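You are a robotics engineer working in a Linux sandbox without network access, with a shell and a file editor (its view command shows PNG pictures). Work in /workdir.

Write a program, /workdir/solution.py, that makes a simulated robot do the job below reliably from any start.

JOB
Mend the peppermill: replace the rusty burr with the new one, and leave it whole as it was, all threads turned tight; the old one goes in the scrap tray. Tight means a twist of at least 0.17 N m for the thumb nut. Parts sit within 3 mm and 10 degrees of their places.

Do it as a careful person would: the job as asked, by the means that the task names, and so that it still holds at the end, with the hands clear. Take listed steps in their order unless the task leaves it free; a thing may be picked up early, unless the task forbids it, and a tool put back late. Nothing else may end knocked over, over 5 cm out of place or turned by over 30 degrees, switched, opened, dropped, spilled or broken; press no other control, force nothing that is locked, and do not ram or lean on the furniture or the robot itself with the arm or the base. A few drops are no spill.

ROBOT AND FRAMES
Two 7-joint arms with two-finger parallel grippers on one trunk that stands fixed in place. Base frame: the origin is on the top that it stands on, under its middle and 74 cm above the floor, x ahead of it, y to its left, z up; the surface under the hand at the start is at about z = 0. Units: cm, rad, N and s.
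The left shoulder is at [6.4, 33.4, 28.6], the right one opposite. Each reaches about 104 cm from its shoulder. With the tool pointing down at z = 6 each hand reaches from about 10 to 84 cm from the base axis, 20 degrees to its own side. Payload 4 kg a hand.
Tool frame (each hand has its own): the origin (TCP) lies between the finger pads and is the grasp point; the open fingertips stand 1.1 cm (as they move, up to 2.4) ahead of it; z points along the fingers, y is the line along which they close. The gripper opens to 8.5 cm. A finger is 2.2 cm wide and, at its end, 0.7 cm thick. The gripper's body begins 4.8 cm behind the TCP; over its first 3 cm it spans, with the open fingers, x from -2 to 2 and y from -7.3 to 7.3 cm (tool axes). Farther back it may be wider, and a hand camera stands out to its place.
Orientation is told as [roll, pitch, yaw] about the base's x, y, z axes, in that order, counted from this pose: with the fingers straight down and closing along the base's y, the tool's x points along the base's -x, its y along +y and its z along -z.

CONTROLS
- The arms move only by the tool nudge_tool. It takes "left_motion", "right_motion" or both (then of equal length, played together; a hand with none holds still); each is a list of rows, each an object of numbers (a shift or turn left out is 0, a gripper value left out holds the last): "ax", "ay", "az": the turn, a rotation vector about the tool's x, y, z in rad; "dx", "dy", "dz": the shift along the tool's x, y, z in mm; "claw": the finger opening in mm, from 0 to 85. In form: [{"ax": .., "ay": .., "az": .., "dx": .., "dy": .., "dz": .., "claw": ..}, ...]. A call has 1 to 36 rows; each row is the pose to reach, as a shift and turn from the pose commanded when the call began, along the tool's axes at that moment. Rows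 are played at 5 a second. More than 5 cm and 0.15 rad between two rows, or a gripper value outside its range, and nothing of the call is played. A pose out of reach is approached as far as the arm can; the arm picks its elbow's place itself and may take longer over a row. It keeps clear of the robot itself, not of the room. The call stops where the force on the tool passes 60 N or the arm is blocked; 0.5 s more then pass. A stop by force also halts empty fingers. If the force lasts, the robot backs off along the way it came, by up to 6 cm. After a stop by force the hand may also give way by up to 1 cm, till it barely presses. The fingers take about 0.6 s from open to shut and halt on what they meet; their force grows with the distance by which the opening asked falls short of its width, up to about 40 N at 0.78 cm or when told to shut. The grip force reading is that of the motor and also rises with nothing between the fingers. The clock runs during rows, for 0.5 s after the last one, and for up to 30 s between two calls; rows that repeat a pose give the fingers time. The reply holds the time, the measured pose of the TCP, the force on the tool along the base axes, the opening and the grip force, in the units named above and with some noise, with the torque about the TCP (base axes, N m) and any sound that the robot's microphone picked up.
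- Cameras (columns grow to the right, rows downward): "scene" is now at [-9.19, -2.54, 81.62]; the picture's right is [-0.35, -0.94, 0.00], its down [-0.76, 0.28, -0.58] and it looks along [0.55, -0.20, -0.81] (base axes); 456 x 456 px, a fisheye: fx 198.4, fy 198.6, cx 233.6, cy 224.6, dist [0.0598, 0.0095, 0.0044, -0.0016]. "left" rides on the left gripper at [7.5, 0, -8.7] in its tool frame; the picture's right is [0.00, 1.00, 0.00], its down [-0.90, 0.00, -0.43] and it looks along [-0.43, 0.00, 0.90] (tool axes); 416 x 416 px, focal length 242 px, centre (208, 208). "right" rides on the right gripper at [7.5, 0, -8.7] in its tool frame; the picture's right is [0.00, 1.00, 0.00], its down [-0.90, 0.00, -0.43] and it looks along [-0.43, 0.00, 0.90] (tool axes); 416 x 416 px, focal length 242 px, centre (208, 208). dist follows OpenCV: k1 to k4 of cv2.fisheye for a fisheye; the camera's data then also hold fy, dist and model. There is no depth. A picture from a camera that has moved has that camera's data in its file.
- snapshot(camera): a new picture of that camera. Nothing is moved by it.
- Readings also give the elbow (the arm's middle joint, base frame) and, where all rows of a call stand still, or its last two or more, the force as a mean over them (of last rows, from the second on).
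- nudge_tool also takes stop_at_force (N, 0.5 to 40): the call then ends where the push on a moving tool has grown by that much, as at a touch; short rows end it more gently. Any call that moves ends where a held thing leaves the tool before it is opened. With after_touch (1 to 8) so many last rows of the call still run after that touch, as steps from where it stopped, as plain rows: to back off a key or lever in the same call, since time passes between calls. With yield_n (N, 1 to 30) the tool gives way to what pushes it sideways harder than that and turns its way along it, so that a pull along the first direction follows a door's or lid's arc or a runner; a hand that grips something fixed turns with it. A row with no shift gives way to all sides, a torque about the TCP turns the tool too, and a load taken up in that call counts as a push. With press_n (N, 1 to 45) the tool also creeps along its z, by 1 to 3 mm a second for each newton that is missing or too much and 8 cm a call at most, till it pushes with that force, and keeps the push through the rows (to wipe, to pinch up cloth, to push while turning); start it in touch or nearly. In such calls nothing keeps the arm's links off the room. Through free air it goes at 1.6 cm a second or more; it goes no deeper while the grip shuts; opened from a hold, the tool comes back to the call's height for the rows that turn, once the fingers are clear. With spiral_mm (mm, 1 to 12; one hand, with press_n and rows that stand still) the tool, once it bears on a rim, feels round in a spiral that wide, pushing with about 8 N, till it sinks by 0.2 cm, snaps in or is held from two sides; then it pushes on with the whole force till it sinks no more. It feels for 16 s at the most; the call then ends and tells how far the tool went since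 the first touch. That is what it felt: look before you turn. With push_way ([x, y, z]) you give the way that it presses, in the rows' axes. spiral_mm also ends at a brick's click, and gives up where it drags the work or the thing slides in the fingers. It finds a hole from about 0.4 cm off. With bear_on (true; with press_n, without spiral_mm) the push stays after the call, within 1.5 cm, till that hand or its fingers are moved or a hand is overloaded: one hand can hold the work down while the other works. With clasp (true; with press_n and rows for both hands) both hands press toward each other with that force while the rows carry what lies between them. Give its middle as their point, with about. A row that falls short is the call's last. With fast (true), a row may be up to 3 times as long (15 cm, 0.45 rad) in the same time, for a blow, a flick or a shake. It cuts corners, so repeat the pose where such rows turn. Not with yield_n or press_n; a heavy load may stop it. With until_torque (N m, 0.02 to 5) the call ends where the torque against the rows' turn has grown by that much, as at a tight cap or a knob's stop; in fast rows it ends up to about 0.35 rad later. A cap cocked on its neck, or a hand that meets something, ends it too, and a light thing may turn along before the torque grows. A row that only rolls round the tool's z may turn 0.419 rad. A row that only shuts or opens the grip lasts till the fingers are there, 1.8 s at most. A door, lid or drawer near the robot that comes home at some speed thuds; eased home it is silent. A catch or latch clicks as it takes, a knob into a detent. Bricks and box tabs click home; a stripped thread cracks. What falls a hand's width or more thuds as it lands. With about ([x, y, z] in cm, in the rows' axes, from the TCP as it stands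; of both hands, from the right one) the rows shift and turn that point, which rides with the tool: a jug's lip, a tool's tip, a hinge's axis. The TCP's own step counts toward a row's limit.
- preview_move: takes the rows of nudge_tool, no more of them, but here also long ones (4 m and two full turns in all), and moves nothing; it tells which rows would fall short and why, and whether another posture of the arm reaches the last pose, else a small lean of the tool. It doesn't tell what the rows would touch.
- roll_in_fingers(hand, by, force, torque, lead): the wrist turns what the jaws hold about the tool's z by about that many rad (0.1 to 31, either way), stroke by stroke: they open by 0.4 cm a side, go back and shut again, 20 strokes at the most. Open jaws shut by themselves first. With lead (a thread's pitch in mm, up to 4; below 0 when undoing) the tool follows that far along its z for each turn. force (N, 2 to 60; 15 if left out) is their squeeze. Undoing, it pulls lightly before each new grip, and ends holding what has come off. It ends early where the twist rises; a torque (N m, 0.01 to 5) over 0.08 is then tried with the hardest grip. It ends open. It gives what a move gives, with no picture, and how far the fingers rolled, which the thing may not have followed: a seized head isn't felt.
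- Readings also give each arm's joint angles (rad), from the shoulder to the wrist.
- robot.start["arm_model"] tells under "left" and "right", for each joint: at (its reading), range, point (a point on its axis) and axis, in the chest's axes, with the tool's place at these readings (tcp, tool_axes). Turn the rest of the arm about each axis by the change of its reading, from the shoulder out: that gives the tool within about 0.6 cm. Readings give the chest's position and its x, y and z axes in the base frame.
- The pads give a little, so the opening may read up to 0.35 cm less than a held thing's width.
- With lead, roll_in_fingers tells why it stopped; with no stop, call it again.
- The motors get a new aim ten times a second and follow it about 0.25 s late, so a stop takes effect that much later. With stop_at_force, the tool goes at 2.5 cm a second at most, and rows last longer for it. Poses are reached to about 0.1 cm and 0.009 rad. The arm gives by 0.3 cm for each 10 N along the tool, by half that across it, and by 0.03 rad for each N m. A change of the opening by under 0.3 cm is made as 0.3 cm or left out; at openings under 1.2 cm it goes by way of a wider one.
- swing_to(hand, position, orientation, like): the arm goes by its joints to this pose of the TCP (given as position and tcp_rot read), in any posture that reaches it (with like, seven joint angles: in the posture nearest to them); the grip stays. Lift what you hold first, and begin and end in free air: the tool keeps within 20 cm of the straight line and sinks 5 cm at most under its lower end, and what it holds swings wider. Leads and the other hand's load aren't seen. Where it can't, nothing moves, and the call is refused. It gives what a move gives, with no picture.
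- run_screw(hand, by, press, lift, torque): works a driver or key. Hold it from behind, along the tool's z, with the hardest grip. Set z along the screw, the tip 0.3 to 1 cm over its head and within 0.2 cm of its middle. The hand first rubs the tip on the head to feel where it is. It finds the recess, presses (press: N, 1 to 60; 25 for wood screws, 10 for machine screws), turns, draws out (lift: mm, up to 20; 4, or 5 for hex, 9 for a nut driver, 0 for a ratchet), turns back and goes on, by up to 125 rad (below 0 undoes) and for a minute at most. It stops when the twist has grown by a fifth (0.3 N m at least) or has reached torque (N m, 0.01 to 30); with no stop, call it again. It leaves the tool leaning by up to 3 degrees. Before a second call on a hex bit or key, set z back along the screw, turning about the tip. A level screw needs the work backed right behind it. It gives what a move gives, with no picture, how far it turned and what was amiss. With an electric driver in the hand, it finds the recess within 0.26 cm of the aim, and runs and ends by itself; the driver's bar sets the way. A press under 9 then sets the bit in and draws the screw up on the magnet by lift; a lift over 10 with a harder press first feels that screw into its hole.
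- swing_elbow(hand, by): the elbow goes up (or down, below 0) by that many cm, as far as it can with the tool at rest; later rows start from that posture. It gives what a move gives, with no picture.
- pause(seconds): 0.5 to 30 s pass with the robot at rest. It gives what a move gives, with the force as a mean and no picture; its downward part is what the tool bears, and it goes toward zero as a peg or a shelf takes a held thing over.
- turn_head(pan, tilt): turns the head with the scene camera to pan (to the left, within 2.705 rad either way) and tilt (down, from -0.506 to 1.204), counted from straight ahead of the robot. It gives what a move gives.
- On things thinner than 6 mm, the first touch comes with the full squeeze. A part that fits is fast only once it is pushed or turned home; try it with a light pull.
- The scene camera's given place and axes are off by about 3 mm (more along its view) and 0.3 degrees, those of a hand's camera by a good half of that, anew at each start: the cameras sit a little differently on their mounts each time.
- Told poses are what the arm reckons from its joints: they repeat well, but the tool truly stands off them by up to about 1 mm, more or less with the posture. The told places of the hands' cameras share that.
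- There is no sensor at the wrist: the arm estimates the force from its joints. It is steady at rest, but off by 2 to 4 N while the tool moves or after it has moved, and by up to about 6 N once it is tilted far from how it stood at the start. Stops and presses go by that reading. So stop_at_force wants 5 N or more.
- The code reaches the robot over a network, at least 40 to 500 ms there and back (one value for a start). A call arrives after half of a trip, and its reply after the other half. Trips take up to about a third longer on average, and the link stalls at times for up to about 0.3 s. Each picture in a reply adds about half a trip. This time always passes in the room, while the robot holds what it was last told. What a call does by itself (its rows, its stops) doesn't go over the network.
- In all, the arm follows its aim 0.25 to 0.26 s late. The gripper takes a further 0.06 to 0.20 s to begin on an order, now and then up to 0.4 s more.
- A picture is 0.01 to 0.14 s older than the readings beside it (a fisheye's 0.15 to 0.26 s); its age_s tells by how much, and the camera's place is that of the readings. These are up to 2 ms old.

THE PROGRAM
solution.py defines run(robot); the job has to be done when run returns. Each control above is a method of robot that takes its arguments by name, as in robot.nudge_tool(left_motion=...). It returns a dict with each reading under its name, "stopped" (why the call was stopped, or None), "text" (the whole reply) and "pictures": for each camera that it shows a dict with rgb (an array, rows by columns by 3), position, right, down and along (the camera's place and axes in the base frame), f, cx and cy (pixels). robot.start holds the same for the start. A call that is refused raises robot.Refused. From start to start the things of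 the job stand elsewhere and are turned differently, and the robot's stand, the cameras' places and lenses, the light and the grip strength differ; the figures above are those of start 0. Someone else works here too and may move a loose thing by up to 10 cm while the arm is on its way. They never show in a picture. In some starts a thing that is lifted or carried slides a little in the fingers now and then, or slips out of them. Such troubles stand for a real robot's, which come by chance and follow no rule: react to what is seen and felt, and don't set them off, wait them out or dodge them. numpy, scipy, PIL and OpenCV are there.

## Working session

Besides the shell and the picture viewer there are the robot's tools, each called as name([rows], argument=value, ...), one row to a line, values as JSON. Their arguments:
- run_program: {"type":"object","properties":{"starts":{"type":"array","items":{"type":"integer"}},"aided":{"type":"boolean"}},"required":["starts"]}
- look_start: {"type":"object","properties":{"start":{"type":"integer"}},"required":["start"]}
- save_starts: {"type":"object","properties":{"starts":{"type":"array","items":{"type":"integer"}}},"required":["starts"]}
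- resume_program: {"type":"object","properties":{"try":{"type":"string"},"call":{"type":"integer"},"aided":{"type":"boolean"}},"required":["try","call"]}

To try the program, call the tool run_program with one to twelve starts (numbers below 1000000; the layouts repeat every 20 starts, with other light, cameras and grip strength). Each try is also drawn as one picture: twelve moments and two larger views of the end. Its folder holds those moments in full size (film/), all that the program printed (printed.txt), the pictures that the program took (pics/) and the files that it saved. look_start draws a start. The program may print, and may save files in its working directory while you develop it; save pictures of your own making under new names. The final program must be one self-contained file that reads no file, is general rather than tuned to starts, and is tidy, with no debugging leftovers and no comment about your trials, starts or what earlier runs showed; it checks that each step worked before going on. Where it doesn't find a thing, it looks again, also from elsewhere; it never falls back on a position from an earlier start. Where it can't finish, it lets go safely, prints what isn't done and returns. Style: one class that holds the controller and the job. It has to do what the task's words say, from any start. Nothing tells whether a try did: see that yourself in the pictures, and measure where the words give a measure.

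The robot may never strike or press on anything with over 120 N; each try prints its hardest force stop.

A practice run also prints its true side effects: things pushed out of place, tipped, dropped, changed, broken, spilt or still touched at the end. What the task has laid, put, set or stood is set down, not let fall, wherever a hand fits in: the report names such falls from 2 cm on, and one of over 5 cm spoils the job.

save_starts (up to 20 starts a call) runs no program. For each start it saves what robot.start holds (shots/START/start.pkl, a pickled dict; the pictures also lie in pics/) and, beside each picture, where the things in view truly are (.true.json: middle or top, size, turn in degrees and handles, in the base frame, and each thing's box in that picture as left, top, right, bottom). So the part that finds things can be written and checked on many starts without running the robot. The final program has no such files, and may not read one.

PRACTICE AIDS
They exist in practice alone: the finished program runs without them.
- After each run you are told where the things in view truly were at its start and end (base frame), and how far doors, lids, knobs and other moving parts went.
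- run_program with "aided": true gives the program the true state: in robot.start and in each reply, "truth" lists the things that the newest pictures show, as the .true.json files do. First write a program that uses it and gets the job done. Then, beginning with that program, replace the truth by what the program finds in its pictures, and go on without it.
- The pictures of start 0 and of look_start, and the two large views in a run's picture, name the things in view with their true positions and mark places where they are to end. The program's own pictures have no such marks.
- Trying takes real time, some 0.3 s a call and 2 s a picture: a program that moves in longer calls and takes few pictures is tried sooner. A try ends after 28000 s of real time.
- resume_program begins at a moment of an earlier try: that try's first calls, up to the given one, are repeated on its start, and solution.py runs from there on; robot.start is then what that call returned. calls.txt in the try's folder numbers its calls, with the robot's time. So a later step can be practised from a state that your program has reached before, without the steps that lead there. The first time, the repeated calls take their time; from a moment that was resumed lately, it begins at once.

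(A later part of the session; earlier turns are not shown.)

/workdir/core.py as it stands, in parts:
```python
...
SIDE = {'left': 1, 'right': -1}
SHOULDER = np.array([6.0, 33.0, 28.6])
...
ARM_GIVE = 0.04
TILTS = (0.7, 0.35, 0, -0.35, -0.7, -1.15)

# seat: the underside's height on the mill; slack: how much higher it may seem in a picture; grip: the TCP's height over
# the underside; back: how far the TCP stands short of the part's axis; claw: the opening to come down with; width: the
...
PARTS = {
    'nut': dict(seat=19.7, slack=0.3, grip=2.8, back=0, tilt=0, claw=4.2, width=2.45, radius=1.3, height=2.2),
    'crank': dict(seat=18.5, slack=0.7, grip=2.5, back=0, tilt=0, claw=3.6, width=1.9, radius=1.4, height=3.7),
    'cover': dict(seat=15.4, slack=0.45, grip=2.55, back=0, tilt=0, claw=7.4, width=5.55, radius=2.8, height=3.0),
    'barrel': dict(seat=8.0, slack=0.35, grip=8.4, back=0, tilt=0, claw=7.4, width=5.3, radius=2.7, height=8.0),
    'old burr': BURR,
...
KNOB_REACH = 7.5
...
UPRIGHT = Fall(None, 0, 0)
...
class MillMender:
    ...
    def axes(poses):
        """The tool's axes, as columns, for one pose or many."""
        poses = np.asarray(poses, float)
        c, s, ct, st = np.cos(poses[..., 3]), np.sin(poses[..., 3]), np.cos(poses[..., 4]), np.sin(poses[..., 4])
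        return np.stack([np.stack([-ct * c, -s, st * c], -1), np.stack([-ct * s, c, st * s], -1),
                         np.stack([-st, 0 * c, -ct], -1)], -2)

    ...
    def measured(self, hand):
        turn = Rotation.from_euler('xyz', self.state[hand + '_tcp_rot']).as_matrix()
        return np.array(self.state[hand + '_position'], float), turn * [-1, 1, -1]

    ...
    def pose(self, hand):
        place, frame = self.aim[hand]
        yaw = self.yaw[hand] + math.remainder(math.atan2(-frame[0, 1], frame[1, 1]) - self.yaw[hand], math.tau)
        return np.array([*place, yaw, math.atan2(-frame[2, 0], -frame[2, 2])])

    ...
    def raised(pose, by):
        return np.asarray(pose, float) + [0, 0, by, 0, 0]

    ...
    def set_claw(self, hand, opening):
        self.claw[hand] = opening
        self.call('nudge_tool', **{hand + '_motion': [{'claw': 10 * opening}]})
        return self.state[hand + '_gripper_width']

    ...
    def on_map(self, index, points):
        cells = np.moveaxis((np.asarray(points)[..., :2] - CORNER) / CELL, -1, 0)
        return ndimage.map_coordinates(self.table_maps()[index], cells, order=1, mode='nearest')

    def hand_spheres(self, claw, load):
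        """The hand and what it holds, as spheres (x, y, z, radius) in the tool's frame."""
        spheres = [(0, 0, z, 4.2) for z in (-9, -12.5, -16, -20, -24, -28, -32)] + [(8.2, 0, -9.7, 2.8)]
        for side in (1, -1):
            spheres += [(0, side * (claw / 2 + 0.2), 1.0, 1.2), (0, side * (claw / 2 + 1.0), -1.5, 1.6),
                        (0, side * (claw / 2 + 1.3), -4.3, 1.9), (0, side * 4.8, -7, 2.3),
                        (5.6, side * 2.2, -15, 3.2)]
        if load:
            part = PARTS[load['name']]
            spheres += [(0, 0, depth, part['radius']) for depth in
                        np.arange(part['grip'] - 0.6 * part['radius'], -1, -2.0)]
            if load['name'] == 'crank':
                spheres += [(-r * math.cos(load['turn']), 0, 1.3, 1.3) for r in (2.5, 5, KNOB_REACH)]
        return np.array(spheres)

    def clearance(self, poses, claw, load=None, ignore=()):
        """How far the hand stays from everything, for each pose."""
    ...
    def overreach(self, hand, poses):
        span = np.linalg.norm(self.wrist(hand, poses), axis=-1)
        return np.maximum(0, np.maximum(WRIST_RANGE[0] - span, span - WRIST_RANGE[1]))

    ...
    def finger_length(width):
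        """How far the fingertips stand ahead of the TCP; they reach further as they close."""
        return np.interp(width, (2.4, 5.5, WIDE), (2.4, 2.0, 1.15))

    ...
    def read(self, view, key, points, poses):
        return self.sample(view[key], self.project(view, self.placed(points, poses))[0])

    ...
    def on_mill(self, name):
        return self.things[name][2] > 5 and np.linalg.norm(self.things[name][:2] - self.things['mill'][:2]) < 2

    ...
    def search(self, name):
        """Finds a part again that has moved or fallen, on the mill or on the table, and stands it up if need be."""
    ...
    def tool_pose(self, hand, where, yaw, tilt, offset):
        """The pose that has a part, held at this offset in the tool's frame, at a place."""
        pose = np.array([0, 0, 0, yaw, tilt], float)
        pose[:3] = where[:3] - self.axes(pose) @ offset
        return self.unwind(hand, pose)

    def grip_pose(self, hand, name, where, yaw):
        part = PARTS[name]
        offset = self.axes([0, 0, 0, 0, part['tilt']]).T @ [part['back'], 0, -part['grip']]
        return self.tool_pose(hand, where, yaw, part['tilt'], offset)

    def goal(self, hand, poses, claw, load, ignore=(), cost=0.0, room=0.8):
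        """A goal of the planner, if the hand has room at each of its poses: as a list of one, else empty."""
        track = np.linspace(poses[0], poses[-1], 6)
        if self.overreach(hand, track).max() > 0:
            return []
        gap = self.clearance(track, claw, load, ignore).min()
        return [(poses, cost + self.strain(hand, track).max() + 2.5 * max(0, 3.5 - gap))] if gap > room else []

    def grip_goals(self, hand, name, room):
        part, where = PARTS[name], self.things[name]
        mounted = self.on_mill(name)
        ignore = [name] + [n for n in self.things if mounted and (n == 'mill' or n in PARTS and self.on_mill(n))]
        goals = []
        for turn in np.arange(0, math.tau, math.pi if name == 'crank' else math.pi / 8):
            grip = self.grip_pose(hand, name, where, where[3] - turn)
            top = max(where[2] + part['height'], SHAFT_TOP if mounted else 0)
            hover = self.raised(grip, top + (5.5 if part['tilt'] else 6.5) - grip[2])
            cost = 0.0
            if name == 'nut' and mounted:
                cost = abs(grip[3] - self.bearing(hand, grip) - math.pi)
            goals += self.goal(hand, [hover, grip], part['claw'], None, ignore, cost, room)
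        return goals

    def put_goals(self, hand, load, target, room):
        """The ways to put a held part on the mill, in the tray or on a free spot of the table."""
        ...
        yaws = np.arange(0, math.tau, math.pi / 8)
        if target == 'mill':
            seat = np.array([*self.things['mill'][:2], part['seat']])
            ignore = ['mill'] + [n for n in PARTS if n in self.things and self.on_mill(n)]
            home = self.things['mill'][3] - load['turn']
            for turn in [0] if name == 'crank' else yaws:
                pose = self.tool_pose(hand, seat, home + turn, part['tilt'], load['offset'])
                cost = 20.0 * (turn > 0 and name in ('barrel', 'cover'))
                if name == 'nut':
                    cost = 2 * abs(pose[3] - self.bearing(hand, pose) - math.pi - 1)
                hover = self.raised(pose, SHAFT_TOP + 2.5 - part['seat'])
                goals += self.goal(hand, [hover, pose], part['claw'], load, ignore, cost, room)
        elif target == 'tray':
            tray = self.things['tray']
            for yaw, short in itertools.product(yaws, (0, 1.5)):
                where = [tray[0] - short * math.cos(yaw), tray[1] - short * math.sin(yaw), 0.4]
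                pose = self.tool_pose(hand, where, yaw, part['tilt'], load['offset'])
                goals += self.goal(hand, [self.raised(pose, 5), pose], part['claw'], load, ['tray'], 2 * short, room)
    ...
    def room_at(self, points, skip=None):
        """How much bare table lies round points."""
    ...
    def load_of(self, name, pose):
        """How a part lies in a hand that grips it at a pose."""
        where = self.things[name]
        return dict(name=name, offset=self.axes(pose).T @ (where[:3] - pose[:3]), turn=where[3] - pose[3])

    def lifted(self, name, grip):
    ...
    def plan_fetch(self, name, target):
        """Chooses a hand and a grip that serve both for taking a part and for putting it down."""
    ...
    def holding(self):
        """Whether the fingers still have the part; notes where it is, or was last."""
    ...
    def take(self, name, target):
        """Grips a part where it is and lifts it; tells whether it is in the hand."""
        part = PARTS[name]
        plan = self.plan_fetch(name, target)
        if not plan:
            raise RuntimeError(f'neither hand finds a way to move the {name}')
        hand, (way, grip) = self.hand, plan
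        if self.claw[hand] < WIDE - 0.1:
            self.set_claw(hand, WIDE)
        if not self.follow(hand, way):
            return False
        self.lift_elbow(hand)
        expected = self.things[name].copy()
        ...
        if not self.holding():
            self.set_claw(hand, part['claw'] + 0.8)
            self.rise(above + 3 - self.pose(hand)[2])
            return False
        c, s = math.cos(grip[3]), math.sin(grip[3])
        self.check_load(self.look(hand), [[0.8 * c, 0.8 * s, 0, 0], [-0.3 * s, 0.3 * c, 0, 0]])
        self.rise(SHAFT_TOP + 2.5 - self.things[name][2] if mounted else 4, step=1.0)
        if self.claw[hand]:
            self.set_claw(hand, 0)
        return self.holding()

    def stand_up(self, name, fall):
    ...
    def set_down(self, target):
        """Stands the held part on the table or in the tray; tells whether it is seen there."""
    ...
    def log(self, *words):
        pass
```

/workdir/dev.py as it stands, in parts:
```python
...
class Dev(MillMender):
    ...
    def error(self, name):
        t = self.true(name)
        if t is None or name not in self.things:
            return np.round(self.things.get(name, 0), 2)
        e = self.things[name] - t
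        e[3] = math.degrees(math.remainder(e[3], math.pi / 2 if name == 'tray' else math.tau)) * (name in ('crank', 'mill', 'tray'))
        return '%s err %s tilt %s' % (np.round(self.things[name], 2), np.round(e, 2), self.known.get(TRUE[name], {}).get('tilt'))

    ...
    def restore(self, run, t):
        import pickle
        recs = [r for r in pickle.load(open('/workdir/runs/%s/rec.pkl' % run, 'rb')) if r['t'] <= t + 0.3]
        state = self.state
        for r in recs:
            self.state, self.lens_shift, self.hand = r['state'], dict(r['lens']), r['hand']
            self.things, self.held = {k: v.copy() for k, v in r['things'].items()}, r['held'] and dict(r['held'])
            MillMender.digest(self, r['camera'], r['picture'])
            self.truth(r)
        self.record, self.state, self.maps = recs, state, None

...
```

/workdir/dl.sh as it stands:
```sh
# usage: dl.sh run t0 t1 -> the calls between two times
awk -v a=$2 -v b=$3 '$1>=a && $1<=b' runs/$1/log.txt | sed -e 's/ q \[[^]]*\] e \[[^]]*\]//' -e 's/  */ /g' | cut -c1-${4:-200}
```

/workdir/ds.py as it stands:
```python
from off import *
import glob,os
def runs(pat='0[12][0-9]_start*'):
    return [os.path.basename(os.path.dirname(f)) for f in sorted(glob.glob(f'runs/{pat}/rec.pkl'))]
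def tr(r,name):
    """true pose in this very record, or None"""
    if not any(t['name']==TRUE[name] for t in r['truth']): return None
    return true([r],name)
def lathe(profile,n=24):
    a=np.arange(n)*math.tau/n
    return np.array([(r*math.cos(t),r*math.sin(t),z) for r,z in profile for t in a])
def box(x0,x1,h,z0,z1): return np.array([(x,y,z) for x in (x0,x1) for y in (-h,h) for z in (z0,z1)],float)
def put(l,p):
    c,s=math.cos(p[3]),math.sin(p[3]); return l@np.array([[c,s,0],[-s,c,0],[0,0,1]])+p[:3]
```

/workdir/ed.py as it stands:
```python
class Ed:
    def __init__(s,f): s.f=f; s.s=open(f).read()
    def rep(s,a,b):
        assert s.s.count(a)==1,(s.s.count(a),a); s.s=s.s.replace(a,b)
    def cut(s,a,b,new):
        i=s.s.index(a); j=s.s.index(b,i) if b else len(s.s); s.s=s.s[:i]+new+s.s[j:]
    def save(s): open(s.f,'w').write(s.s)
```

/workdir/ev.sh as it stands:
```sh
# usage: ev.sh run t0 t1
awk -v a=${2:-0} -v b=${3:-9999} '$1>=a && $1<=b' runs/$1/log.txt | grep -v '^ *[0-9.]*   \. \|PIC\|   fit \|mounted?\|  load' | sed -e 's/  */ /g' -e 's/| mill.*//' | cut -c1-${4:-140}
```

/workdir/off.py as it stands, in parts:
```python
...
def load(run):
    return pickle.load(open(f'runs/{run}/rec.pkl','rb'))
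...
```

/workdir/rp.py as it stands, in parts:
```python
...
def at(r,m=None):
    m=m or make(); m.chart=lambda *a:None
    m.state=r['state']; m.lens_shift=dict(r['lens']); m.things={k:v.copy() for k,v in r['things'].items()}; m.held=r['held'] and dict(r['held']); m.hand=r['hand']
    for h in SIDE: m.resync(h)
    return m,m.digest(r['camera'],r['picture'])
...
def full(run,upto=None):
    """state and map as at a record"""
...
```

```bash
cd /workdir && cat > mc.py <<'E'
from rp import *
import sys, collections, multiprocessing as mp
RUNS=[r for r in runs('04[01]_start*')]+['028_start413','028_start417','028_start419','027_start302','027_start303','027_start310','027_start318','028_start401']
def state(run):
    recs=load(run)
    k=next(i for i,r in enumerate(recs) if r['tag']=='spot new burr')
    m,v,_=full(run,k+1)
    return m,recs
def trial(run):
    try: m,recs=state(run)
    except Exception as e: return run,None,str(e)
    rng=np.random.default_rng(1); out=collections.Counter(); bad=[]
    for name in ('new burr','barrel','cover','crank','nut'):
        home=m.things[name].copy(); n=0
        for _ in range(400):
            a,d=rng.uniform(0,math.tau),rng.uniform(4,10)
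            p=home+[d*math.cos(a),d*math.sin(a),0,0]
            m.things[name]=p
            pts=[p[:2]]+([p[:2]+7.5*np.array([math.cos(p[3]),math.sin(p[3])])] if name=='crank' else [])
            if m.room_at(np.array(pts),name).min()<PARTS[name]['radius']+1: continue
            n+=1
            ok=any(m.grip_goals(h,name,-0.5) for h in SIDE)
            alt=ok or (hasattr(m,'lean_goals') and any(m.lean_goals(h,name,UPRIGHT) for h in SIDE))
            out[name,'n']+=1; out[name,'bad']+=not ok; out[name,'bad2']+=not alt
            if not ok: bad.append((name,np.round(p[:2]).tolist(),round(float(np.linalg.norm(p[:2]-SHOULDER[:2]*[1,SIDE[m.hand]]))),round(float(m.on_map(0,[p[:2]])[0])),round(float(np.linalg.norm((p-m.things['mill'])[:2]))),alt))
            if n==25: break
        m.things[name]=m.things['mill']+[0,0,PARTS[name]['seat'],0]
    return run,out,bad
if __name__=='__main__':
    tot=collections.Counter()
    with mp.Pool(4) as P:
        for run,out,bad in P.imap(trial,RUNS):
            print(run,len(bad),bad[:4] if out else bad)
            if out: tot+=out
    for name in ('new burr','barrel','cover','crank','nut'): print(name,tot[name,'bad'],tot[name,'bad2'],tot[name,'n'])
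E
nproc; time python3 mc.py
```

```text
2
040_start1000 0 []
040_start1005 3 [('cover', [79.0, -18.0], 74, 18, 24, False), ('cover', [78.0, -25.0], 73, 25, 25, False), ('crank', [59.0, -25.0], 54, 24, 10, False)]
040_start1007 2 [('crank', [11.0, 25.0], 58, 13, 21, False), ('crank', [10.0, 26.0], 59, 15, 21, False)]
040_start1008 0 []
041_start504 1 [('crank', [70.0, -11.0], 68, 6, 23, False)]
041_start506 0 []
041_start509 1 [('cover', [79.0, 33.0], 73, 11, 24, False)]
041_start511 4 [('crank', [68.0, 19.0], 63, 5, 21, False), ('crank', [69.0, 20.0], 64, 6, 21, False), ('crank', [67.0, 18.0], 63, 4, 21, False), ('crank', [74.0, 21.0], 69, 7, 24, False)]
041_start512 13 [('barrel', [77.0, 50.0], 74, 31, 27, False), ('barrel', [77.0, 40.0], 71, 20, 22, False), ('barrel', [77.0, 46.0], 72, 26, 24, False), ('barrel', [75.0, 49.0], 71, 29, 24, False)]
041_start513 1 [('barrel', [77.0, 33.0], 71, 9, 22, False)]
041_start514 9 [('barrel', [74.0, 54.0], 71, 36, 26, False), ('barrel', [76.0, 48.0], 72, 30, 24, False), ('barrel', [74.0, 55.0], 71, 37, 27, False), ('cover', [79.0, 43.0], 73, 25, 25, False)]
041_start516 0 []
028_start413 2 [('barrel', [74.0, 54.0], 71, 29, 26, False), ('barrel', [76.0, 48.0], 72, 23, 24, False)]
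028_start417 4 [('crank', [26.0, 18.0], 55, 5, 18, False), ('crank', [28.0, 13.0], 51, 5, 16, False), ('crank', [26.0, 15.0], 52, 5, 15, False), ('nut', [10.0, 26.0], 59, 15, 21, False)]
028_start419 3 [('crank', [56.0, -25.0], 51, 22, 9, False), ('crank', [49.0, -25.0], 44, 21, 11, False), ('crank', [48.0, -25.0], 43, 21, 11, False)]
027_start302 10 [('barrel', [78.0, 40.0], 72, 14, 23, False), ('barrel', [80.0, 53.0], 76, 27, 30, False), ('barrel', [79.0, 42.0], 73, 16, 25, False), ('barrel', [79.0, 48.0], 75, 22, 27, False)]
027_start303 1 [('cover', [79.0, 33.0], 73, 19, 24, False)]
027_start310 2 [('crank', [78.0, 40.0], 72, 24, 23, False), ('crank', [77.0, 43.0], 72, 26, 23, False)]
027_start318 64 [Errno 2] No such file or directory: 'runs/027_start318/rec.pkl'
028_start401 2 [('cover', [76.0, 54.0], 73, 22, 28, False), ('nut', [71.0, 34.0], 65, 4, 16, False)]
new burr 0 0 475
barrel 27 27 475
cover 9 9 475
crank 20 20 475
nut 2 2 475
real	0m22.334s
user	0m41.089s
sys	0m2.044s
```

```bash
cd /workdir && cp core.py core_v3.py && grep -n "part\['tilt'\]\|grip_pose\|grip_goals\|load_of\|plan_fetch" core.py dev.py && sed -n '/def plan_fetch/,/def stand_up/p' core.py | grep -n "self.log"
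```

```text
core.py:876:    def grip_pose(self, hand, name, where, yaw):
core.py:878:        offset = self.axes([0, 0, 0, 0, part['tilt']]).T @ [part['back'], 0, -part['grip']]
core.py:879:        return self.tool_pose(hand, where, yaw, part['tilt'], offset)
core.py:889:    def grip_goals(self, hand, name, room):
core.py:895:            grip = self.grip_pose(hand, name, where, where[3] - turn)
core.py:897:            hover = self.raised(grip, top + (5.5 if part['tilt'] else 6.5) - grip[2])
core.py:914:                pose = self.tool_pose(hand, seat, home + turn, part['tilt'], load['offset'])
core.py:924:                pose = self.tool_pose(hand, where, yaw, part['tilt'], load['offset'])
core.py:932:                        pose = self.tool_pose(hand, [*spot, 0], yaw, part['tilt'], load['offset'])
core.py:969:    def load_of(self, name, pose):
core.py:977:    def plan_fetch(self, name, target):
core.py:980:            goals = self.grip_goals(hand, name, room)
core.py:986:                    goals = self.grip_goals(hand, name, room)
core.py:992:                load = self.load_of(name, grip)
core.py:1024:        plan = self.plan_fetch(name, target)
core.py:1038:        grip = self.grip_pose(hand, name, self.things[name], grip[3] + turned)
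core.py:1039:        above = SHAFT_TOP + 3.5 if part['tilt'] and mounted else self.things[name][2] + part['height'] + 3.2
core.py:1041:        if part['tilt']:
core.py:1054:            self.held = self.load_of(name, np.array([*self.measured(hand)[0], *self.pose(hand)[3:]]))
41:                self.log('LOST', name)
```

```bash
cd /workdir && python3 - <<'E'
from ed import Ed
e=Ed('core.py')
e.rep('''TILTS = (0.7, 0.35, 0, -0.35, -0.7, -1.15)
''','''TILTS = (0.7, 0.35, 0, -0.35, -0.7, -1.15)
LEANS = (0, 0.3, -0.3, 0.6, -0.6)
''')
e.rep('''            spheres += [(0, 0, depth, part['radius']) for depth in
                        np.arange(part['grip'] - 0.6 * part['radius'], -1, -2.0)]
            if load['name'] == 'crank':
                spheres += [(-r * math.cos(load['turn']), 0, 1.3, 1.3) for r in (2.5, 5, KNOB_REACH)]
''','''            body = [(0, depth, part['radius']) for depth in np.arange(part['grip'] - 0.6 * part['radius'], -1, -2.0)]
            if load['name'] == 'crank':
                body += [(-r * math.cos(load['turn']), 1.3, 1.3) for r in (2.5, 5, KNOB_REACH)]
            c, s = math.cos(load['tilt'] - part['tilt']), math.sin(load['tilt'] - part['tilt'])
            spheres += [(c * x + s * z, 0, c * z - s * x, radius) for x, z, radius in body]
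''')
e.cut('''    def grip_pose(''','''    def goal(''','''    def grip_pose(self, hand, name, where, yaw, tilt):
        """The pose that has the pads on a standing part and the fingertips just clear of what it stands on."""
        part = PARTS[name]
        back = part['back'] + 1.6 * math.tan(tilt - part['tilt'])
        height = max(part['grip'], self.finger_length(part['width']) * math.cos(tilt) + 1.1 * abs(math.sin(tilt)) + 0.1)
        return self.tool_pose(hand, where, yaw, tilt, self.axes([0, 0, 0, 0, tilt]).T @ [back, 0, -height])

''')
e.rep("def grip_goals(self, hand, name, room):","def grip_goals(self, hand, name, room, leans):")
e.rep('''        for turn in np.arange(0, math.tau, math.pi if name == 'crank' else math.pi / 8):
            grip = self.grip_pose(hand, name, where, where[3] - turn)
''','''        for turn, lean in itertools.product(np.arange(0, math.tau, math.pi if name == 'crank' else math.pi / 8), leans):
            grip = self.grip_pose(hand, name, where, where[3] - turn, part['tilt'] + lean)
''')
e.rep('''            cost = 0.0
            if name == 'nut' and mounted:''','''            cost = 10.0 * abs(lean)
            if name == 'nut' and mounted:''')
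e.rep("home + turn, part['tilt'], load['offset'])","home + turn, load['tilt'], load['offset'])")
e.rep("where, yaw, part['tilt'], load['offset'])","where, yaw, load['tilt'], load['offset'])")
e.rep("[*spot, 0], yaw, part['tilt'], load['offset'])","[*spot, 0], yaw, load['tilt'], load['offset'])")
e.rep('''        where = self.things[name]
        return dict(name=name, offset=self.axes(pose).T @ (where[:3] - pose[:3]), turn=where[3] - pose[3])
''','''        apart = self.things[name] - pose[:4]
        return dict(name=name, offset=self.axes(pose).T @ apart[:3], turn=apart[3], tilt=pose[4])
''')
e.rep("def plan_fetch(self, name, target):","def plan_fetch(self, name, target, leans):")
e.s=e.s.replace("self.grip_goals(hand, name, room)","self.grip_goals(hand, name, room, leans)")
e.rep('''        """Grips a part where it is and lifts it; tells whether it is in the hand."""
        part = PARTS[name]
        plan = self.plan_fetch(name, target)
''','''        """Grips a part where it is and lifts it; tells whether it is held so that it can go to its target.

        One that stands far out or close to something is taken with a leaning hand, to be put on a better spot first.
        """
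        part = PARTS[name]
        plan = direct = self.plan_fetch(name, target, [0])
        if not plan and not self.on_mill(name):
            plan = self.plan_fetch(name, 'table', [0] if part['tilt'] else LEANS)
''')
e.rep("self.things[name], grip[3] + turned)","self.things[name], grip[3] + turned, grip[4])")
e.rep("np.array([*self.measured(hand)[0], *self.pose(hand)[3:]]))","np.array([*self.measured(hand)[0], self.pose(hand)[3], grip[4]]))")
e.rep('''            if name == 'nut':
                self.held['offset'][2] = part['grip']''','''            if name == 'nut' and direct:
                self.held['offset'][2] = part['grip']''')
e.rep('''            self.set_claw(hand, 0)
        return self.holding()
''','''            self.set_claw(hand, 0)
        return self.holding() and bool(direct)
''')
e.save()
E
sed -i "s/ok=any(m.grip_goals(h,name,-0.5) for h in SIDE)/ok=any(m.grip_goals(h,name,-0.5,[0]) for h in SIDE)/; s/alt=ok or .*/alt=ok or any(m.grip_goals(h,name,-0.5,LEANS) for h in SIDE)/; s/if not ok: bad/if not alt: bad/; s/mp.Pool(4)/mp.Pool(2)/" mc.py; sed -i "s/m.held=r\['held'\] and dict(r\['held'\])/m.held=r['held'] and dict({'tilt':PARTS[r['held']['name']]['tilt']},**r['held'])/g" rp.py; python3 mc.py | grep -v ' 0 \[\]'; awk 'length>120' core.py
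```

```text
040_start1005 1 [('crank', [59.0, -25.0], 54, 24, 10, False)]
041_start504 1 [('crank', [70.0, -11.0], 68, 6, 23, False)]
041_start511 1 [('crank', [68.0, 19.0], 63, 5, 21, False)]
041_start514 1 [('crank', [63.0, 21.0], 58, 3, 17, False)]
027_start318 64 [Errno 2] No such file or directory: 'runs/027_start318/rec.pkl'
new burr 0 0 475
barrel 27 0 475
cover 9 0 475
crank 20 4 475
nut 2 0 475
        self.log('INSPECT', name, len(views), np.round(fit.pose, 2), np.round([max(f.edges for f, g in fits if g is h) for h in (UPRIGHT, *FALLS[name])], 2))
        self.log('CAL', np.round(solution, 2), np.round(np.degrees(yaws), 1), np.round(np.abs(np.vstack(rows) @ solution - np.concatenate(places)).max(), 2))
```

```bash
cd /workdir && sed -i "s/self.things, self.held = {k: v.copy() for k, v in r\['things'\].items()}, r\['held'\] and dict(r\['held'\])/self.things, self.held = {k: v.copy() for k, v in r['things'].items()}, r['held'] and dict({'tilt': PARTS[r['held']['name']]['tilt']}, **r['held'])/" dev.py && cat > ex8.py <<'E'


class Lean(Dev):
    lean = None

    def plan_fetch(self, name, target, leans):
        if self.lean is None:
            return super().plan_fetch(name, target, leans)
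        return None if len(leans) == 1 else super().plan_fetch(name, target, [self.lean])


def run(robot):
    np.set_printoptions(suppress=True, linewidth=200)
    m = Lean(robot)
    import glob, pickle
    for source in SOURCES:
        recs = pickle.load(open('/workdir/runs/%s/rec.pkl' % source, 'rb'))
        if any(np.allclose(r['state']['left_position'], m.state['left_position'], atol=0.05) and np.allclose(r['state']['right_position'], m.state['right_position'], atol=0.05) and abs(r['t'] - m.state['t']) < 1.5 for r in recs):
            break
    m.restore(source, m.state['t'])
    robot.start = recs[0]['state']
    for name in NAMES:
        for lean in (0.3, -0.3, 0.6, -0.6):
            try:
                m.busy, m.lean, m.tag = name, lean, 'lean'
                m.log('LEAN', name, lean)
                m.take(name, 'mill')
                held, w = bool(m.held), m.state[m.hand + '_gripper_width']
                inhand = m.inhand()
                ok = held and m.set_down('table')
                if not ok:
                    m.lean = None
                    m.search(name)
                print(name, lean, 'held', held, w, inhand, 'down', ok, m.error(name), m.events)
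            except Exception:
                print(name, lean, traceback.format_exc()[-100:].strip())
            m.events.clear()
        m.save()
SOURCES = ['028_start412', '028_start400', '028_start413', '028_start405']
NAMES = ('barrel', 'cover', 'crank', 'nut')
E
cat core.py dev.py ex8.py > solution.py; python3 -c "import ast;ast.parse(open('solution.py').read())"
```

```text
(no output)
```

resume_program(try="028_start412", call=163, aided=true)

```text
start 412: the program ran to its end; ended at 600 s after 307 calls; force stops 0; side effects: none; picture: runs/056_start412/film.png
truly, at the start (base frame, cm): new burr middle [37.9, 39.7, 1.4], turned 50.0 degrees; mill barrel middle [55.0, 36.0, 12.0], turned -180.0 degrees; domed cover middle [55.0, 36.0, 16.9], turned -180.0 degrees; mill crank middle [51.3, 36.0, 20.4], turned -180.0 degrees; thumb nut middle [55.0, 36.0, 20.8], turned -180.0 degrees; mill scrap top [34.5, 30.2, 0.4], turned 174.0 degrees; leaflet middle [29.0, 10.9, 13.3], turned 0.0 degrees
truly, at the end (base frame, cm): new burr middle [37.9, 39.7, 1.4], turned 50.0 degrees; mill barrel middle [68.8, 46.9, 4.0], turned -157.0 degrees; domed cover middle [46.0, 51.7, 1.5], turned 156.0 degrees; mill crank middle [69.9, 32.1, 1.9], turned -135.0 degrees; thumb nut middle [36.4, 52.8, 1.1], turned -172.0 degrees; rusty burr middle [34.4, 30.0, 1.8], turned 135.0 degrees; mill scrap top [34.5, 30.2, 0.4], turned 174.0 degrees; scrap tray middle [34.5, 30.2, 1.1], turned 174.0 degrees; pepper mill base middle [55.0, 36.0, 10.3], turned -180.0 degrees; leaflet middle [29.0, 10.9, 13.3], turned 0.0 degrees
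truly, parts that move: white pizza box right lid wing turns from 90 (shut) to 0 (open) degrees: 0 at the start, 0 to 0 on the way, 0 at the end; white pizza box right side turns from 90 (shut) to 0 (open) degrees: 0 at the start, 0 to 0 on the way, 0 at the end; white pizza box right front ear turns from 90 (shut) to 0 (open) degrees: -0 at the start, -0 to -0 on the way, -0 at the end; white pizza box right back ear turns from 90 (shut) to 0 (open) degrees: 0 at the start, 0 to 0 on the way, 0 at the end
barrel 0.3 held True 5.4 [in hand [-0.06, 0.03, -0.03] tilt 0] down True [68.94 46.57  0.    3.53] err [-0.06 -0.13  0.   -0.  ] tilt 0 []
barrel -0.3 held True 5.4 [in hand [-0.06, 0.06, 0.02] tilt 0] down True [68.74 46.81  0.    3.53] err [-0.06  0.01  0.   -0.  ] tilt 0 []
barrel 0.6 held True 5.4 [in hand [0.09, 0.07, -0.09] tilt 0] down True [68.72 46.78  0.    3.53] err [-0.08 -0.12  0.   -0.  ] tilt 0 []
barrel -0.6 held True 5.4 [in hand [0.02, 0.05, -0.09] tilt 0] down True [68.68 46.88  0.    3.53] err [-0.12 -0.02  0.   -0.  ] tilt 0 []
cover 0.3 held True 5.51 [in hand [-0.08, 0.09, 0.05] tilt 0] down True [45.9  51.59  0.    2.75] err [-0.1  -0.01  0.    0.  ] tilt 0 []
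cover -0.3 held True 5.51 [in hand [0.05, -0.0, 0.09] tilt 1] down True [45.93 51.72  0.    2.75] err [-0.07 -0.08  0.    0.  ] tilt 0 []
cover 0.6 held True 5.51 [in hand [0.14, 0.08, -0.11] tilt 0] down True [46.11 51.79  0.    2.75] err [0.01 0.09 0.   0.  ] tilt 0 []
cover -0.6 held True 5.51 [in hand [0.02, 0.0, 0.06] tilt 0] down True [45.98 51.73  0.    2.75] err [-0.02  0.03  0.    0.  ] tilt 0 []
crank 0.3 held True 1.94 [in hand [-0.03, -0.06, -0.0] tilt 0] down True [67.58 27.63  0.    3.93] err [-0.15 -0.    0.    0.34] tilt 0 []
crank -0.3 held True 1.94 [in hand [0.09, 0.09, -0.01] tilt 0] down True [68.85 31.21  0.    3.92] err [ 0.02 -0.02  0.   -0.13] tilt 0 []
crank 0.6 ther hand finds a way to move the {name}')
RuntimeError: neither hand finds a way to move the crank
crank -0.6 held True 1.94 [in hand [0.01, 0.03, -0.01] tilt 0] down True [72.43 34.85  0.    3.94] err [-0.1   0.12  0.    0.56] tilt 0 []
nut 0.3 held True 2.43 [in hand [0.11, 0.14, -0.02] tilt 0] down True [36.39 52.81  0.    3.53] err [-0.01 -0.09  0.   -0.  ] tilt 0 []
nut -0.3 held True 2.43 [in hand [-0.07, 0.02, -0.04] tilt 0] down True [32.7  53.85  0.    3.14] err [-0.1  -0.05  0.   -0.  ] tilt 0 []
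nut 0.6 held True 2.39 [in hand [-0.01, -0.02, -0.03] tilt 0] down True [36.4  52.62  0.    3.14] err [ 0.   -0.18  0.   -0.  ] tilt 0 []
nut -0.6 held True 2.47 [in hand [0.01, -0.14, 0.04] tilt 0] down True [36.4  52.75  0.    2.75] err [ 0.   -0.05  0.   -0.  ] tilt 0 []
```

```bash
cd /workdir && python3 final.py && cp solution.py final_v4.py && awk 'length>120' solution.py | wc -l
```

```text
1379 lines
0
```

run_program(starts=[3003])

```text
start 3003: the program ran to its end; ended at 636 s after 324 calls; force stops 0; side effects: none; picture: runs/057_start3003/film.png
truly, at the start (base frame, cm): new burr middle [23.4, 41.1, 1.4], turned -25.0 degrees; mill barrel middle [55.0, 36.0, 12.0], turned 180.0 degrees; domed cover middle [55.0, 36.0, 16.9], turned 180.0 degrees; mill crank middle [51.3, 36.0, 20.4], turned 180.0 degrees; thumb nut middle [55.0, 36.0, 20.8], turned -180.0 degrees; mill scrap top [37.0, 35.8, 0.4], turned -58.0 degrees; leaflet middle [29.0, 10.9, 13.3], turned 0.0 degrees; scrap tray middle [37.0, 35.8, 1.1], turned -58.0 degrees; pepper mill base middle [55.0, 36.0, 10.3], turned 180.0 degrees
truly, at the end (base frame, cm): mill barrel middle [55.1, 36.0, 12.0], turned -180.0 degrees; domed cover middle [55.0, 36.0, 16.9], turned -180.0 degrees; mill crank middle [51.3, 36.1, 20.3], turned 179.0 degrees; thumb nut middle [55.0, 36.0, 20.8], turned -175.0 degrees; rusty burr middle [37.0, 35.7, 1.8], turned 158.0 degrees; mill scrap top [37.0, 35.8, 0.4], turned -58.0 degrees; scrap tray middle [37.0, 35.8, 1.1], turned -58.0 degrees
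truly, parts that move: white pizza box right lid wing turns from 90 (shut) to 0 (open) degrees: 0 at the start, 0 to 0 on the way, 0 at the end; white pizza box lid turns from 90 (shut) to 0 (open) degrees: 0 at the start, 0 to 0 on the way, 0 at the end; white pizza box lid flap turns from 90 (shut) to 0 (open) degrees: 0 at the start, 0 to 0 on the way, 0 at the end; white pizza box right back ear turns from 90 (shut) to 0 (open) degrees: 0 at the start, 0 to 0 on the way, 0 at the end; white pizza box back wall turns from 90 (shut) to 0 (open) degrees: -0 at the start, -0 to -0 on the way, -0 at the end; white pizza box left lid wing turns from 90 (shut) to 0 (open) degrees: 0 at the start, 0 to 0 on the way, 0 at the end; white pizza box left back ear turns from 90 (shut) to 0 (open) degrees: 0 at the start, 0 to 0 on the way, 0 at the end; white pizza box left side turns from 90 (shut) to 0 (open) degrees: 0 at the start, 0 to 0 on the way, 0 at the end
The mill has its new burr and is tight again; the rusty burr is in the scrap tray.
```

```bash
cd /workdir && echo "pauses: $(grep -c pause runs/057_start3003/calls.txt)"; cat > ex9.py <<'E'


class Far(Dev):
    forced = None

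    def plan_fetch(self, name, target, leans):
        if self.forced is None:
            plan = super().plan_fetch(name, target, leans)
            self.events.append('%s %s %s' % (name, target, plan and round(plan[1][4], 2)))
            return plan
        return None if len(leans) == 1 else super().plan_fetch(name, target, leans[1:])

    def free_spots(self, hand, name):
        return super().free_spots(hand, name) if self.forced is None else [(np.array(self.forced, float), 0.0)]


def run(robot):
    np.set_printoptions(suppress=True, linewidth=200)
    m = Far(robot)
    import glob, pickle
    for source in SPOTS:
        recs = pickle.load(open('/workdir/runs/%s/rec.pkl' % source, 'rb'))
        if any(np.allclose(r['state']['left_position'], m.state['left_position'], atol=0.05) and np.allclose(r['state']['right_position'], m.state['right_position'], atol=0.05) and abs(r['t'] - m.state['t']) < 1.5 for r in recs):
            break
    m.restore(source, m.state['t'])
    robot.start = recs[0]['state']
    for name, spot in SPOTS[source]:
        try:
            m.busy, m.forced, m.tag = name, spot, 'far'
            m.take(name, 'mill')
            print(name, m.held and m.set_down('table'), m.error(name))
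        except Exception:
            print(name, traceback.format_exc()[-100:].strip())
    m.forced = None
    m.steps = m.steps[5:]
    m.find_things = m.find_room = lambda: None
    m.run()
    print(m.events)
    m.save()
SPOTS = {'028_start412': [('barrel', (79, 50)), ('cover', (80, 36)), ('crank', (69, 54)), ('nut', (80, 43))]}
E
cat core.py dev.py ex9.py > solution.py; python3 -c "import ast;ast.parse(open('solution.py').read())"
```

```text
pauses: 0
```

resume_program(try="028_start412", call=163, aided=true)

```text
start 412: the program ran to its end; ended at 849 s after 521 calls; force stops 0; side effects: none; picture: runs/058_start412/film.png
truly, at the start (base frame, cm): new burr middle [37.9, 39.7, 1.4], turned 50.0 degrees; mill barrel middle [55.0, 36.0, 12.0], turned -180.0 degrees; domed cover middle [55.0, 36.0, 16.9], turned -180.0 degrees; mill crank middle [51.3, 36.0, 20.4], turned -180.0 degrees; thumb nut middle [55.0, 36.0, 20.8], turned -180.0 degrees; mill scrap top [34.5, 30.2, 0.4], turned 174.0 degrees; leaflet middle [29.0, 10.9, 13.3], turned 0.0 degrees
truly, at the end (base frame, cm): mill barrel middle [54.9, 36.0, 12.0], turned -179.0 degrees; domed cover middle [55.0, 36.0, 16.9], turned 179.0 degrees; mill crank middle [51.3, 36.0, 20.3], turned 179.0 degrees; thumb nut middle [55.0, 36.0, 20.8], turned 158.0 degrees; rusty burr middle [34.4, 30.0, 1.8], turned 135.0 degrees; mill scrap top [34.5, 30.2, 0.4], turned 174.0 degrees; scrap tray middle [34.5, 30.2, 1.1], turned 174.0 degrees
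truly, parts that move: white pizza box right lid wing turns from 90 (shut) to 0 (open) degrees: 0 at the start, 0 to 0 on the way, 0 at the end; white pizza box right side turns from 90 (shut) to 0 (open) degrees: 0 at the start, 0 to 0 on the way, 0 at the end; white pizza box right front ear turns from 90 (shut) to 0 (open) degrees: -0 at the start, -0 to -0 on the way, -0 at the end; white pizza box right back ear turns from 90 (shut) to 0 (open) degrees: 0 at the start, 0 to 0 on the way, 0 at the end
barrel True [78.99 49.96  0.    3.53] err [-0.11 -0.04  0.   -0.  ] tilt 0
cover True [79.89 35.92  0.    5.11] err [-0.21  0.12  0.    0.  ] tilt 0
crank True [68.99 53.99  0.    4.71] err [-0.11 -0.03  0.   -0.13] tilt 0
nut True [80.05 42.87  0.    1.96] err [-0.05 -0.03  0.   -0.  ] tilt 0
The mill has its new burr and is tight again; the rusty burr is in the scrap tray.
['new burr mill 0.55', 'barrel mill None', 'barrel table -0.3', 'barrel mill 0.0', 'cover mill None', 'cover table -0.3', 'cover mill 0.0', 'crank mill 0.0', 'crank mill None', 'crank table 0.0', 'crank mill None', 'crank table 0.0', 'crank mill None', 'crank table 0.0', 'crank mill None', 'crank table 0.0', 'crank mill None', 'crank table 0.0', 'crank mill None', 'crank table 0.0', 'crank mill 0.0', 'nut mill None', 'nut table -0.3', 'nut mill 0.0']
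```

```bash
cd /workdir && t=$(grep "SPOT cover True" runs/058_start412/log.txt | tail -1 | awk '{print $1}'); sh ev.sh 058_start412 $t 720 150 | grep -v "drift" | awk '{k=$2; if(k=="refused"||k=="preview"){c[k]++; last=$0} else {if(c["refused"]+c["preview"]>0) print "   ("c["refused"]" refused) " last; c["refused"]=0;c["preview"]=0; print}}' | head -50
```

```text
 482.4 SPOT cover True [54.86 35.94 15.4 3.15] err [-0.04 -0.06 0. 0. ] tilt 0 
 482.4 TRANSFER crank mill
   (0 refused)  482.4 preview 
 486.2 SPOT crank True [68.95 54.08 0. 4.71] err [-0.15 0.06 0. -0.04] tilt 0 
   (15 refused)  493.2 refused [54.8 35.9 25.6 6.3 0. ]
 493.2 OVER mill False [in hand [0.08, -0.08, -0.05] tilt 0] [54.86 35.94 0. 3.15] err [-0.14 -0.06 0. 0.58] tilt 0
   (0 refused)  493.2 preview 
 496.7 OVER table True [in hand [0.21, -0.1, -0.38] tilt 0] 
 504.3 SPOT crank True [68.79 41.92 0. 4.72] err [-0.11 0.1 0. 0.21] tilt 0 
   (12 refused)  504.3 preview 
 507.8 SPOT crank True [68.82 41.94 0. 4.71] err [-0.08 0.12 0. 0.08] tilt 0 
   (0 refused)  514.7 preview 
 515.9 OVER table True [in hand [0.12, -0.11, -0.02] tilt 0] 
 523.5 SPOT crank True [68.77 41.91 0. 4.72] err [-0.13 0.09 0. 0.46] tilt 0 
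   (12 refused)  523.5 preview 
 527.0 SPOT crank True [68.79 41.91 0. 4.72] err [-0.11 0.09 0. 0.46] tilt 0 
   (0 refused)  534.5 preview 
 535.7 OVER table True [in hand [0.12, -0.08, -0.04] tilt 0] 
 543.6 SPOT crank True [68.8 41.94 0. 4.72] err [-0.1 0.02 0. 0.48] tilt 0 
   (12 refused)  543.6 preview 
 547.0 SPOT crank True [68.84 41.96 0. 4.71] err [-0.06 0.04 0. 0.14] tilt 0 
   (0 refused)  553.8 preview 
 555.1 OVER table True [in hand [0.1, -0.04, -0.24] tilt 0] 
 563.0 SPOT crank True [68.68 41.86 0. 4.72] err [-0.05 0.04 0. -0.44] tilt 0 
   (12 refused)  563.0 preview 
 566.3 SPOT crank True [68.69 41.87 0. 4.72] err [-0.04 0.05 0. -0.36] tilt 0 
   (0 refused)  573.0 preview 
 575.0 OVER table True [in hand [0.07, -0.1, 0.06] tilt 0] 
 582.8 SPOT crank True [68.78 41.92 0. 4.71] err [-0.12 0. 0. 0.08] tilt 0 
   (12 refused)  582.8 preview 
 586.2 SPOT crank True [68.78 41.94 0. 4.71] err [-0.12 0.02 0. 0. ] tilt 0 
   (0 refused)  593.5 preview 
 594.7 OVER table True [in hand [0.12, -0.13, 0.06] tilt 0] 
 602.6 SPOT crank True [68.8 41.91 0. 4.72] err [-0.1 0.09 0. 0.21] tilt 0 
   (12 refused)  602.6 preview 
 605.9 SPOT crank True [68.81 41.91 0. 4.72] err [-0.09 0.09 0. 0.21] tilt 0 
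   (0 refused)  612.6 preview 
 613.8 OVER table True [in hand [0.1, -0.05, -0.01] tilt 0] 
 621.5 SPOT crank True [68.85 41.95 0. 4.71] err [-0.05 0.03 0. 0. ] tilt 0 
   (3 refused)  621.5 preview 
 628.8 SPOT crank True [68.81 41.92 0. 4.71] err [-0.09 -0. 0. 0. ] tilt 0 
   (0 refused)  635.7 preview 
 639.8 OVER mill True [in hand [0.01, 0.04, 0.03] tilt 0] [54.91 36.01 0. 3.15] err [-0.09 0.01 0. 0.22] tilt 0
 642.6 MOUNT crank 2.08
 648.5 MOUNT crank 0.01
 652.4 SPOT crank True [54.93 35.92 18.5 3.14] err [-0.15 0.02 0. -0.04] tilt 5 
 652.4 TRANSFER nut mill
   (0 refused)  652.4 preview 
 655.8 SPOT nut True [80.06 42.83 0. 1.96] err [-0.04 -0.07 0. -0. ] tilt 0 
   (0 refused)  662.3 preview 
```

```bash
cd /workdir && cat > t_cr.py <<'E'
from rp import *
recs=load('058_start412')
k=[i for i,r in enumerate(recs) if abs(r['t']-523.5)<0.5][0]
m,v,_=full('058_start412',k+1)
print({n:np.round(p,1).tolist() for n,p in m.things.items()}, m.pose('left'))
for room in (0.7,-0.5):
    for poses,cost in m.grip_goals('left','crank',room,[0]):
        grip=poses[1]; l=m.load_of('crank',grip)
        print(room,np.round(grip,2),round(cost,1),'turn',round(l['turn'],2),[(np.round(p[1],2),round(c,1)) for p,c in m.put_goals('left',l,'mill',room+.5)])
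for turn in (0,math.pi):
    g=m.grip_pose('left','crank',m.things['crank'],m.things['crank'][3]-turn,0)
    print(g,m.clearance(np.linspace(m.raised(g,7.7),g,6),3.6,None,['crank']),m.overreach('left',g))
E
python3 t_cr.py; sh dl.sh 058_start412 523 528 200 | head -30
```

```text
{'mill': [54.9, 35.9, 0.0, 3.2], 'old burr': [34.4, 30.1, 0.4, 2.4], 'barrel': [54.9, 35.9, 8.0, 3.2], 'cover': [54.9, 35.9, 15.4, 3.2], 'nut': [80.0, 42.9, 0.0, 2.0], 'crank': [68.8, 41.9, -0.0, 4.7], 'tray': [34.0, 30.1, 0.0, 3.0], 'new burr': [54.9, 35.9, 8.7, 3.2]} [68.87  41.85  10.22   1.571  0.   ]
0.7 [68.8  41.94  2.49  4.71  0.  ] 0.0 turn 0.0 [(array([54.86, 35.94, 21.  ,  3.15,  0.  ]), np.float64(0.0))]
0.7 [68.8  41.94  2.49  1.57  0.  ] 0.0 turn 3.14 [(array([54.86, 35.94, 21.  ,  6.29,  0.  ]), np.float64(6.3))]
-0.5 [68.8  41.94  2.49  4.71  0.  ] 0.0 turn 0.0 [(array([54.86, 35.94, 21.  ,  3.15,  0.  ]), np.float64(0.0))]
-0.5 [68.8  41.94  2.49  1.57  0.  ] 0.0 turn 3.14 [(array([54.86, 35.94, 21.  ,  6.29,  0.  ]), np.float64(6.3))]
[68.7997162  41.94188544  2.49013957  4.71238898  0.        ] [5.83058741 5.83058741 5.93058741 5.22307034 4.63413903 3.85410484] 0.0
[68.7997162  41.94188544  2.49013957  1.57079633  0.        ] [5.83058741 5.83058741 5.93058741 5.22307034 4.63413903 3.85410484] 0.0
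 523.5 . nudge l [68.87, 41.85, 10.22] [0.003, 0.0, 1.571] F [-0.6, 0.4, 0.9] w 8.47 
 523.5 PIC 73 spot crank
 523.5 fit crank 0 [68.77 41.91 0. 4.72] 1 0.64 0.35
 523.5 SPOT crank True [68.77 41.91 0. 4.72] err [-0.13 0.09 0. 0.46] tilt 0 | mill 
 523.5 preview 
 523.5 preview left hand would fall short: row 7, 8 (row 7: joint 6, 7 at its end (1 is at the shoulder); short by 0.3 cm and 0.506 rad; another posture of the arm reaches the last pose
 523.5 refused [54.9 35.9 25.6 6.3 0. ]
 523.5 preview left hand would fall short: row 7, 8 (row 7: joint 6, 7 at its end (1 is at the shoulder); short by 0.6 cm and 0.471 rad; another posture of the arm reaches the last pose
 523.5 refused [54.9 35.9 25.6 6.3 0. ]
 523.5 preview left hand would fall short: row 7, 8 (row 7: joint 6, 7 at its end (1 is at the shoulder); short by 1.6 cm and 0.681 rad; another posture of the arm reaches the last pose
 523.5 refused [54.9 35.9 25.6 6.3 0. ]
 523.5 preview left hand would fall short: row 4, 5 (row 4: joint 7 at its end (1 is at the shoulder); short by 0.2 cm and 1.204 rad; another posture of the arm reaches the last pose)
 523.5 refused [68.8 41.9 10.2 4.7 0. ]
 523.5 preview left hand would fall short: row 4, 5 (row 4: joint 7 at its end (1 is at the shoulder); short by 0.2 cm and 1.204 rad; another posture of the arm reaches the last pose)
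 523.5 refused [68.8 41.9 10.2 4.7 0. ]
 523.5 preview left hand would fall short: row 4, 5 (row 4: joint 7 at its end (1 is at the shoulder); short by 1.3 cm and 1.204 rad; another posture of the arm reaches the last pose)
 523.5 refused [68.8 41.9 10.2 4.7 0. ]
 523.5 preview 
 523.5 preview left hand would fall short: row 7, 8 (row 7: joint 6, 7 at its end (1 is at the shoulder); short by 0.3 cm and 0.506 rad; another posture of the arm reaches the last pose
 523.5 refused [54.9 35.9 25.6 6.3 0. ]
 523.5 preview left hand would fall short: row 7, 8 (row 7: joint 6, 7 at its end (1 is at the shoulder); short by 0.6 cm and 0.471 rad; another posture of the arm reaches the last pose
 523.5 refused [54.9 35.9 25.6 6.3 0. ]
 523.5 preview left hand would fall short: row 7, 8 (row 7: joint 6, 7 at its end (1 is at the shoulder); short by 1.6 cm and 0.681 rad; another posture of the arm reaches the last pose
 523.5 refused [54.9 35.9 25.6 6.3 0. ]
 523.5 preview left hand would fall short: row 4, 5 (row 4: joint 7 at its end (1 is at the shoulder); short by 0.2 cm and 1.204 rad; another posture of the arm reaches the last pose)
 523.5 refused [68.8 41.9 10.2 4.7 0. ]
 523.5 preview left hand would fall short: row 4, 5 (row 4: joint 7 at its end (1 is at the shoulder); short by 0.2 cm and 1.204 rad; another posture of the arm reaches the last pose)
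 523.5 refused [68.8 41.9 10.2 4.7 0. ]
 523.5 preview left hand would fall short: row 4, 5 (row 4: joint 7 at its end (1 is at the shoulder); short by 1.3 cm and 1.204 rad; another posture of the arm reaches the last pose)
 523.5 refused [68.8 41.9 10.2 4.7 0. ]
```

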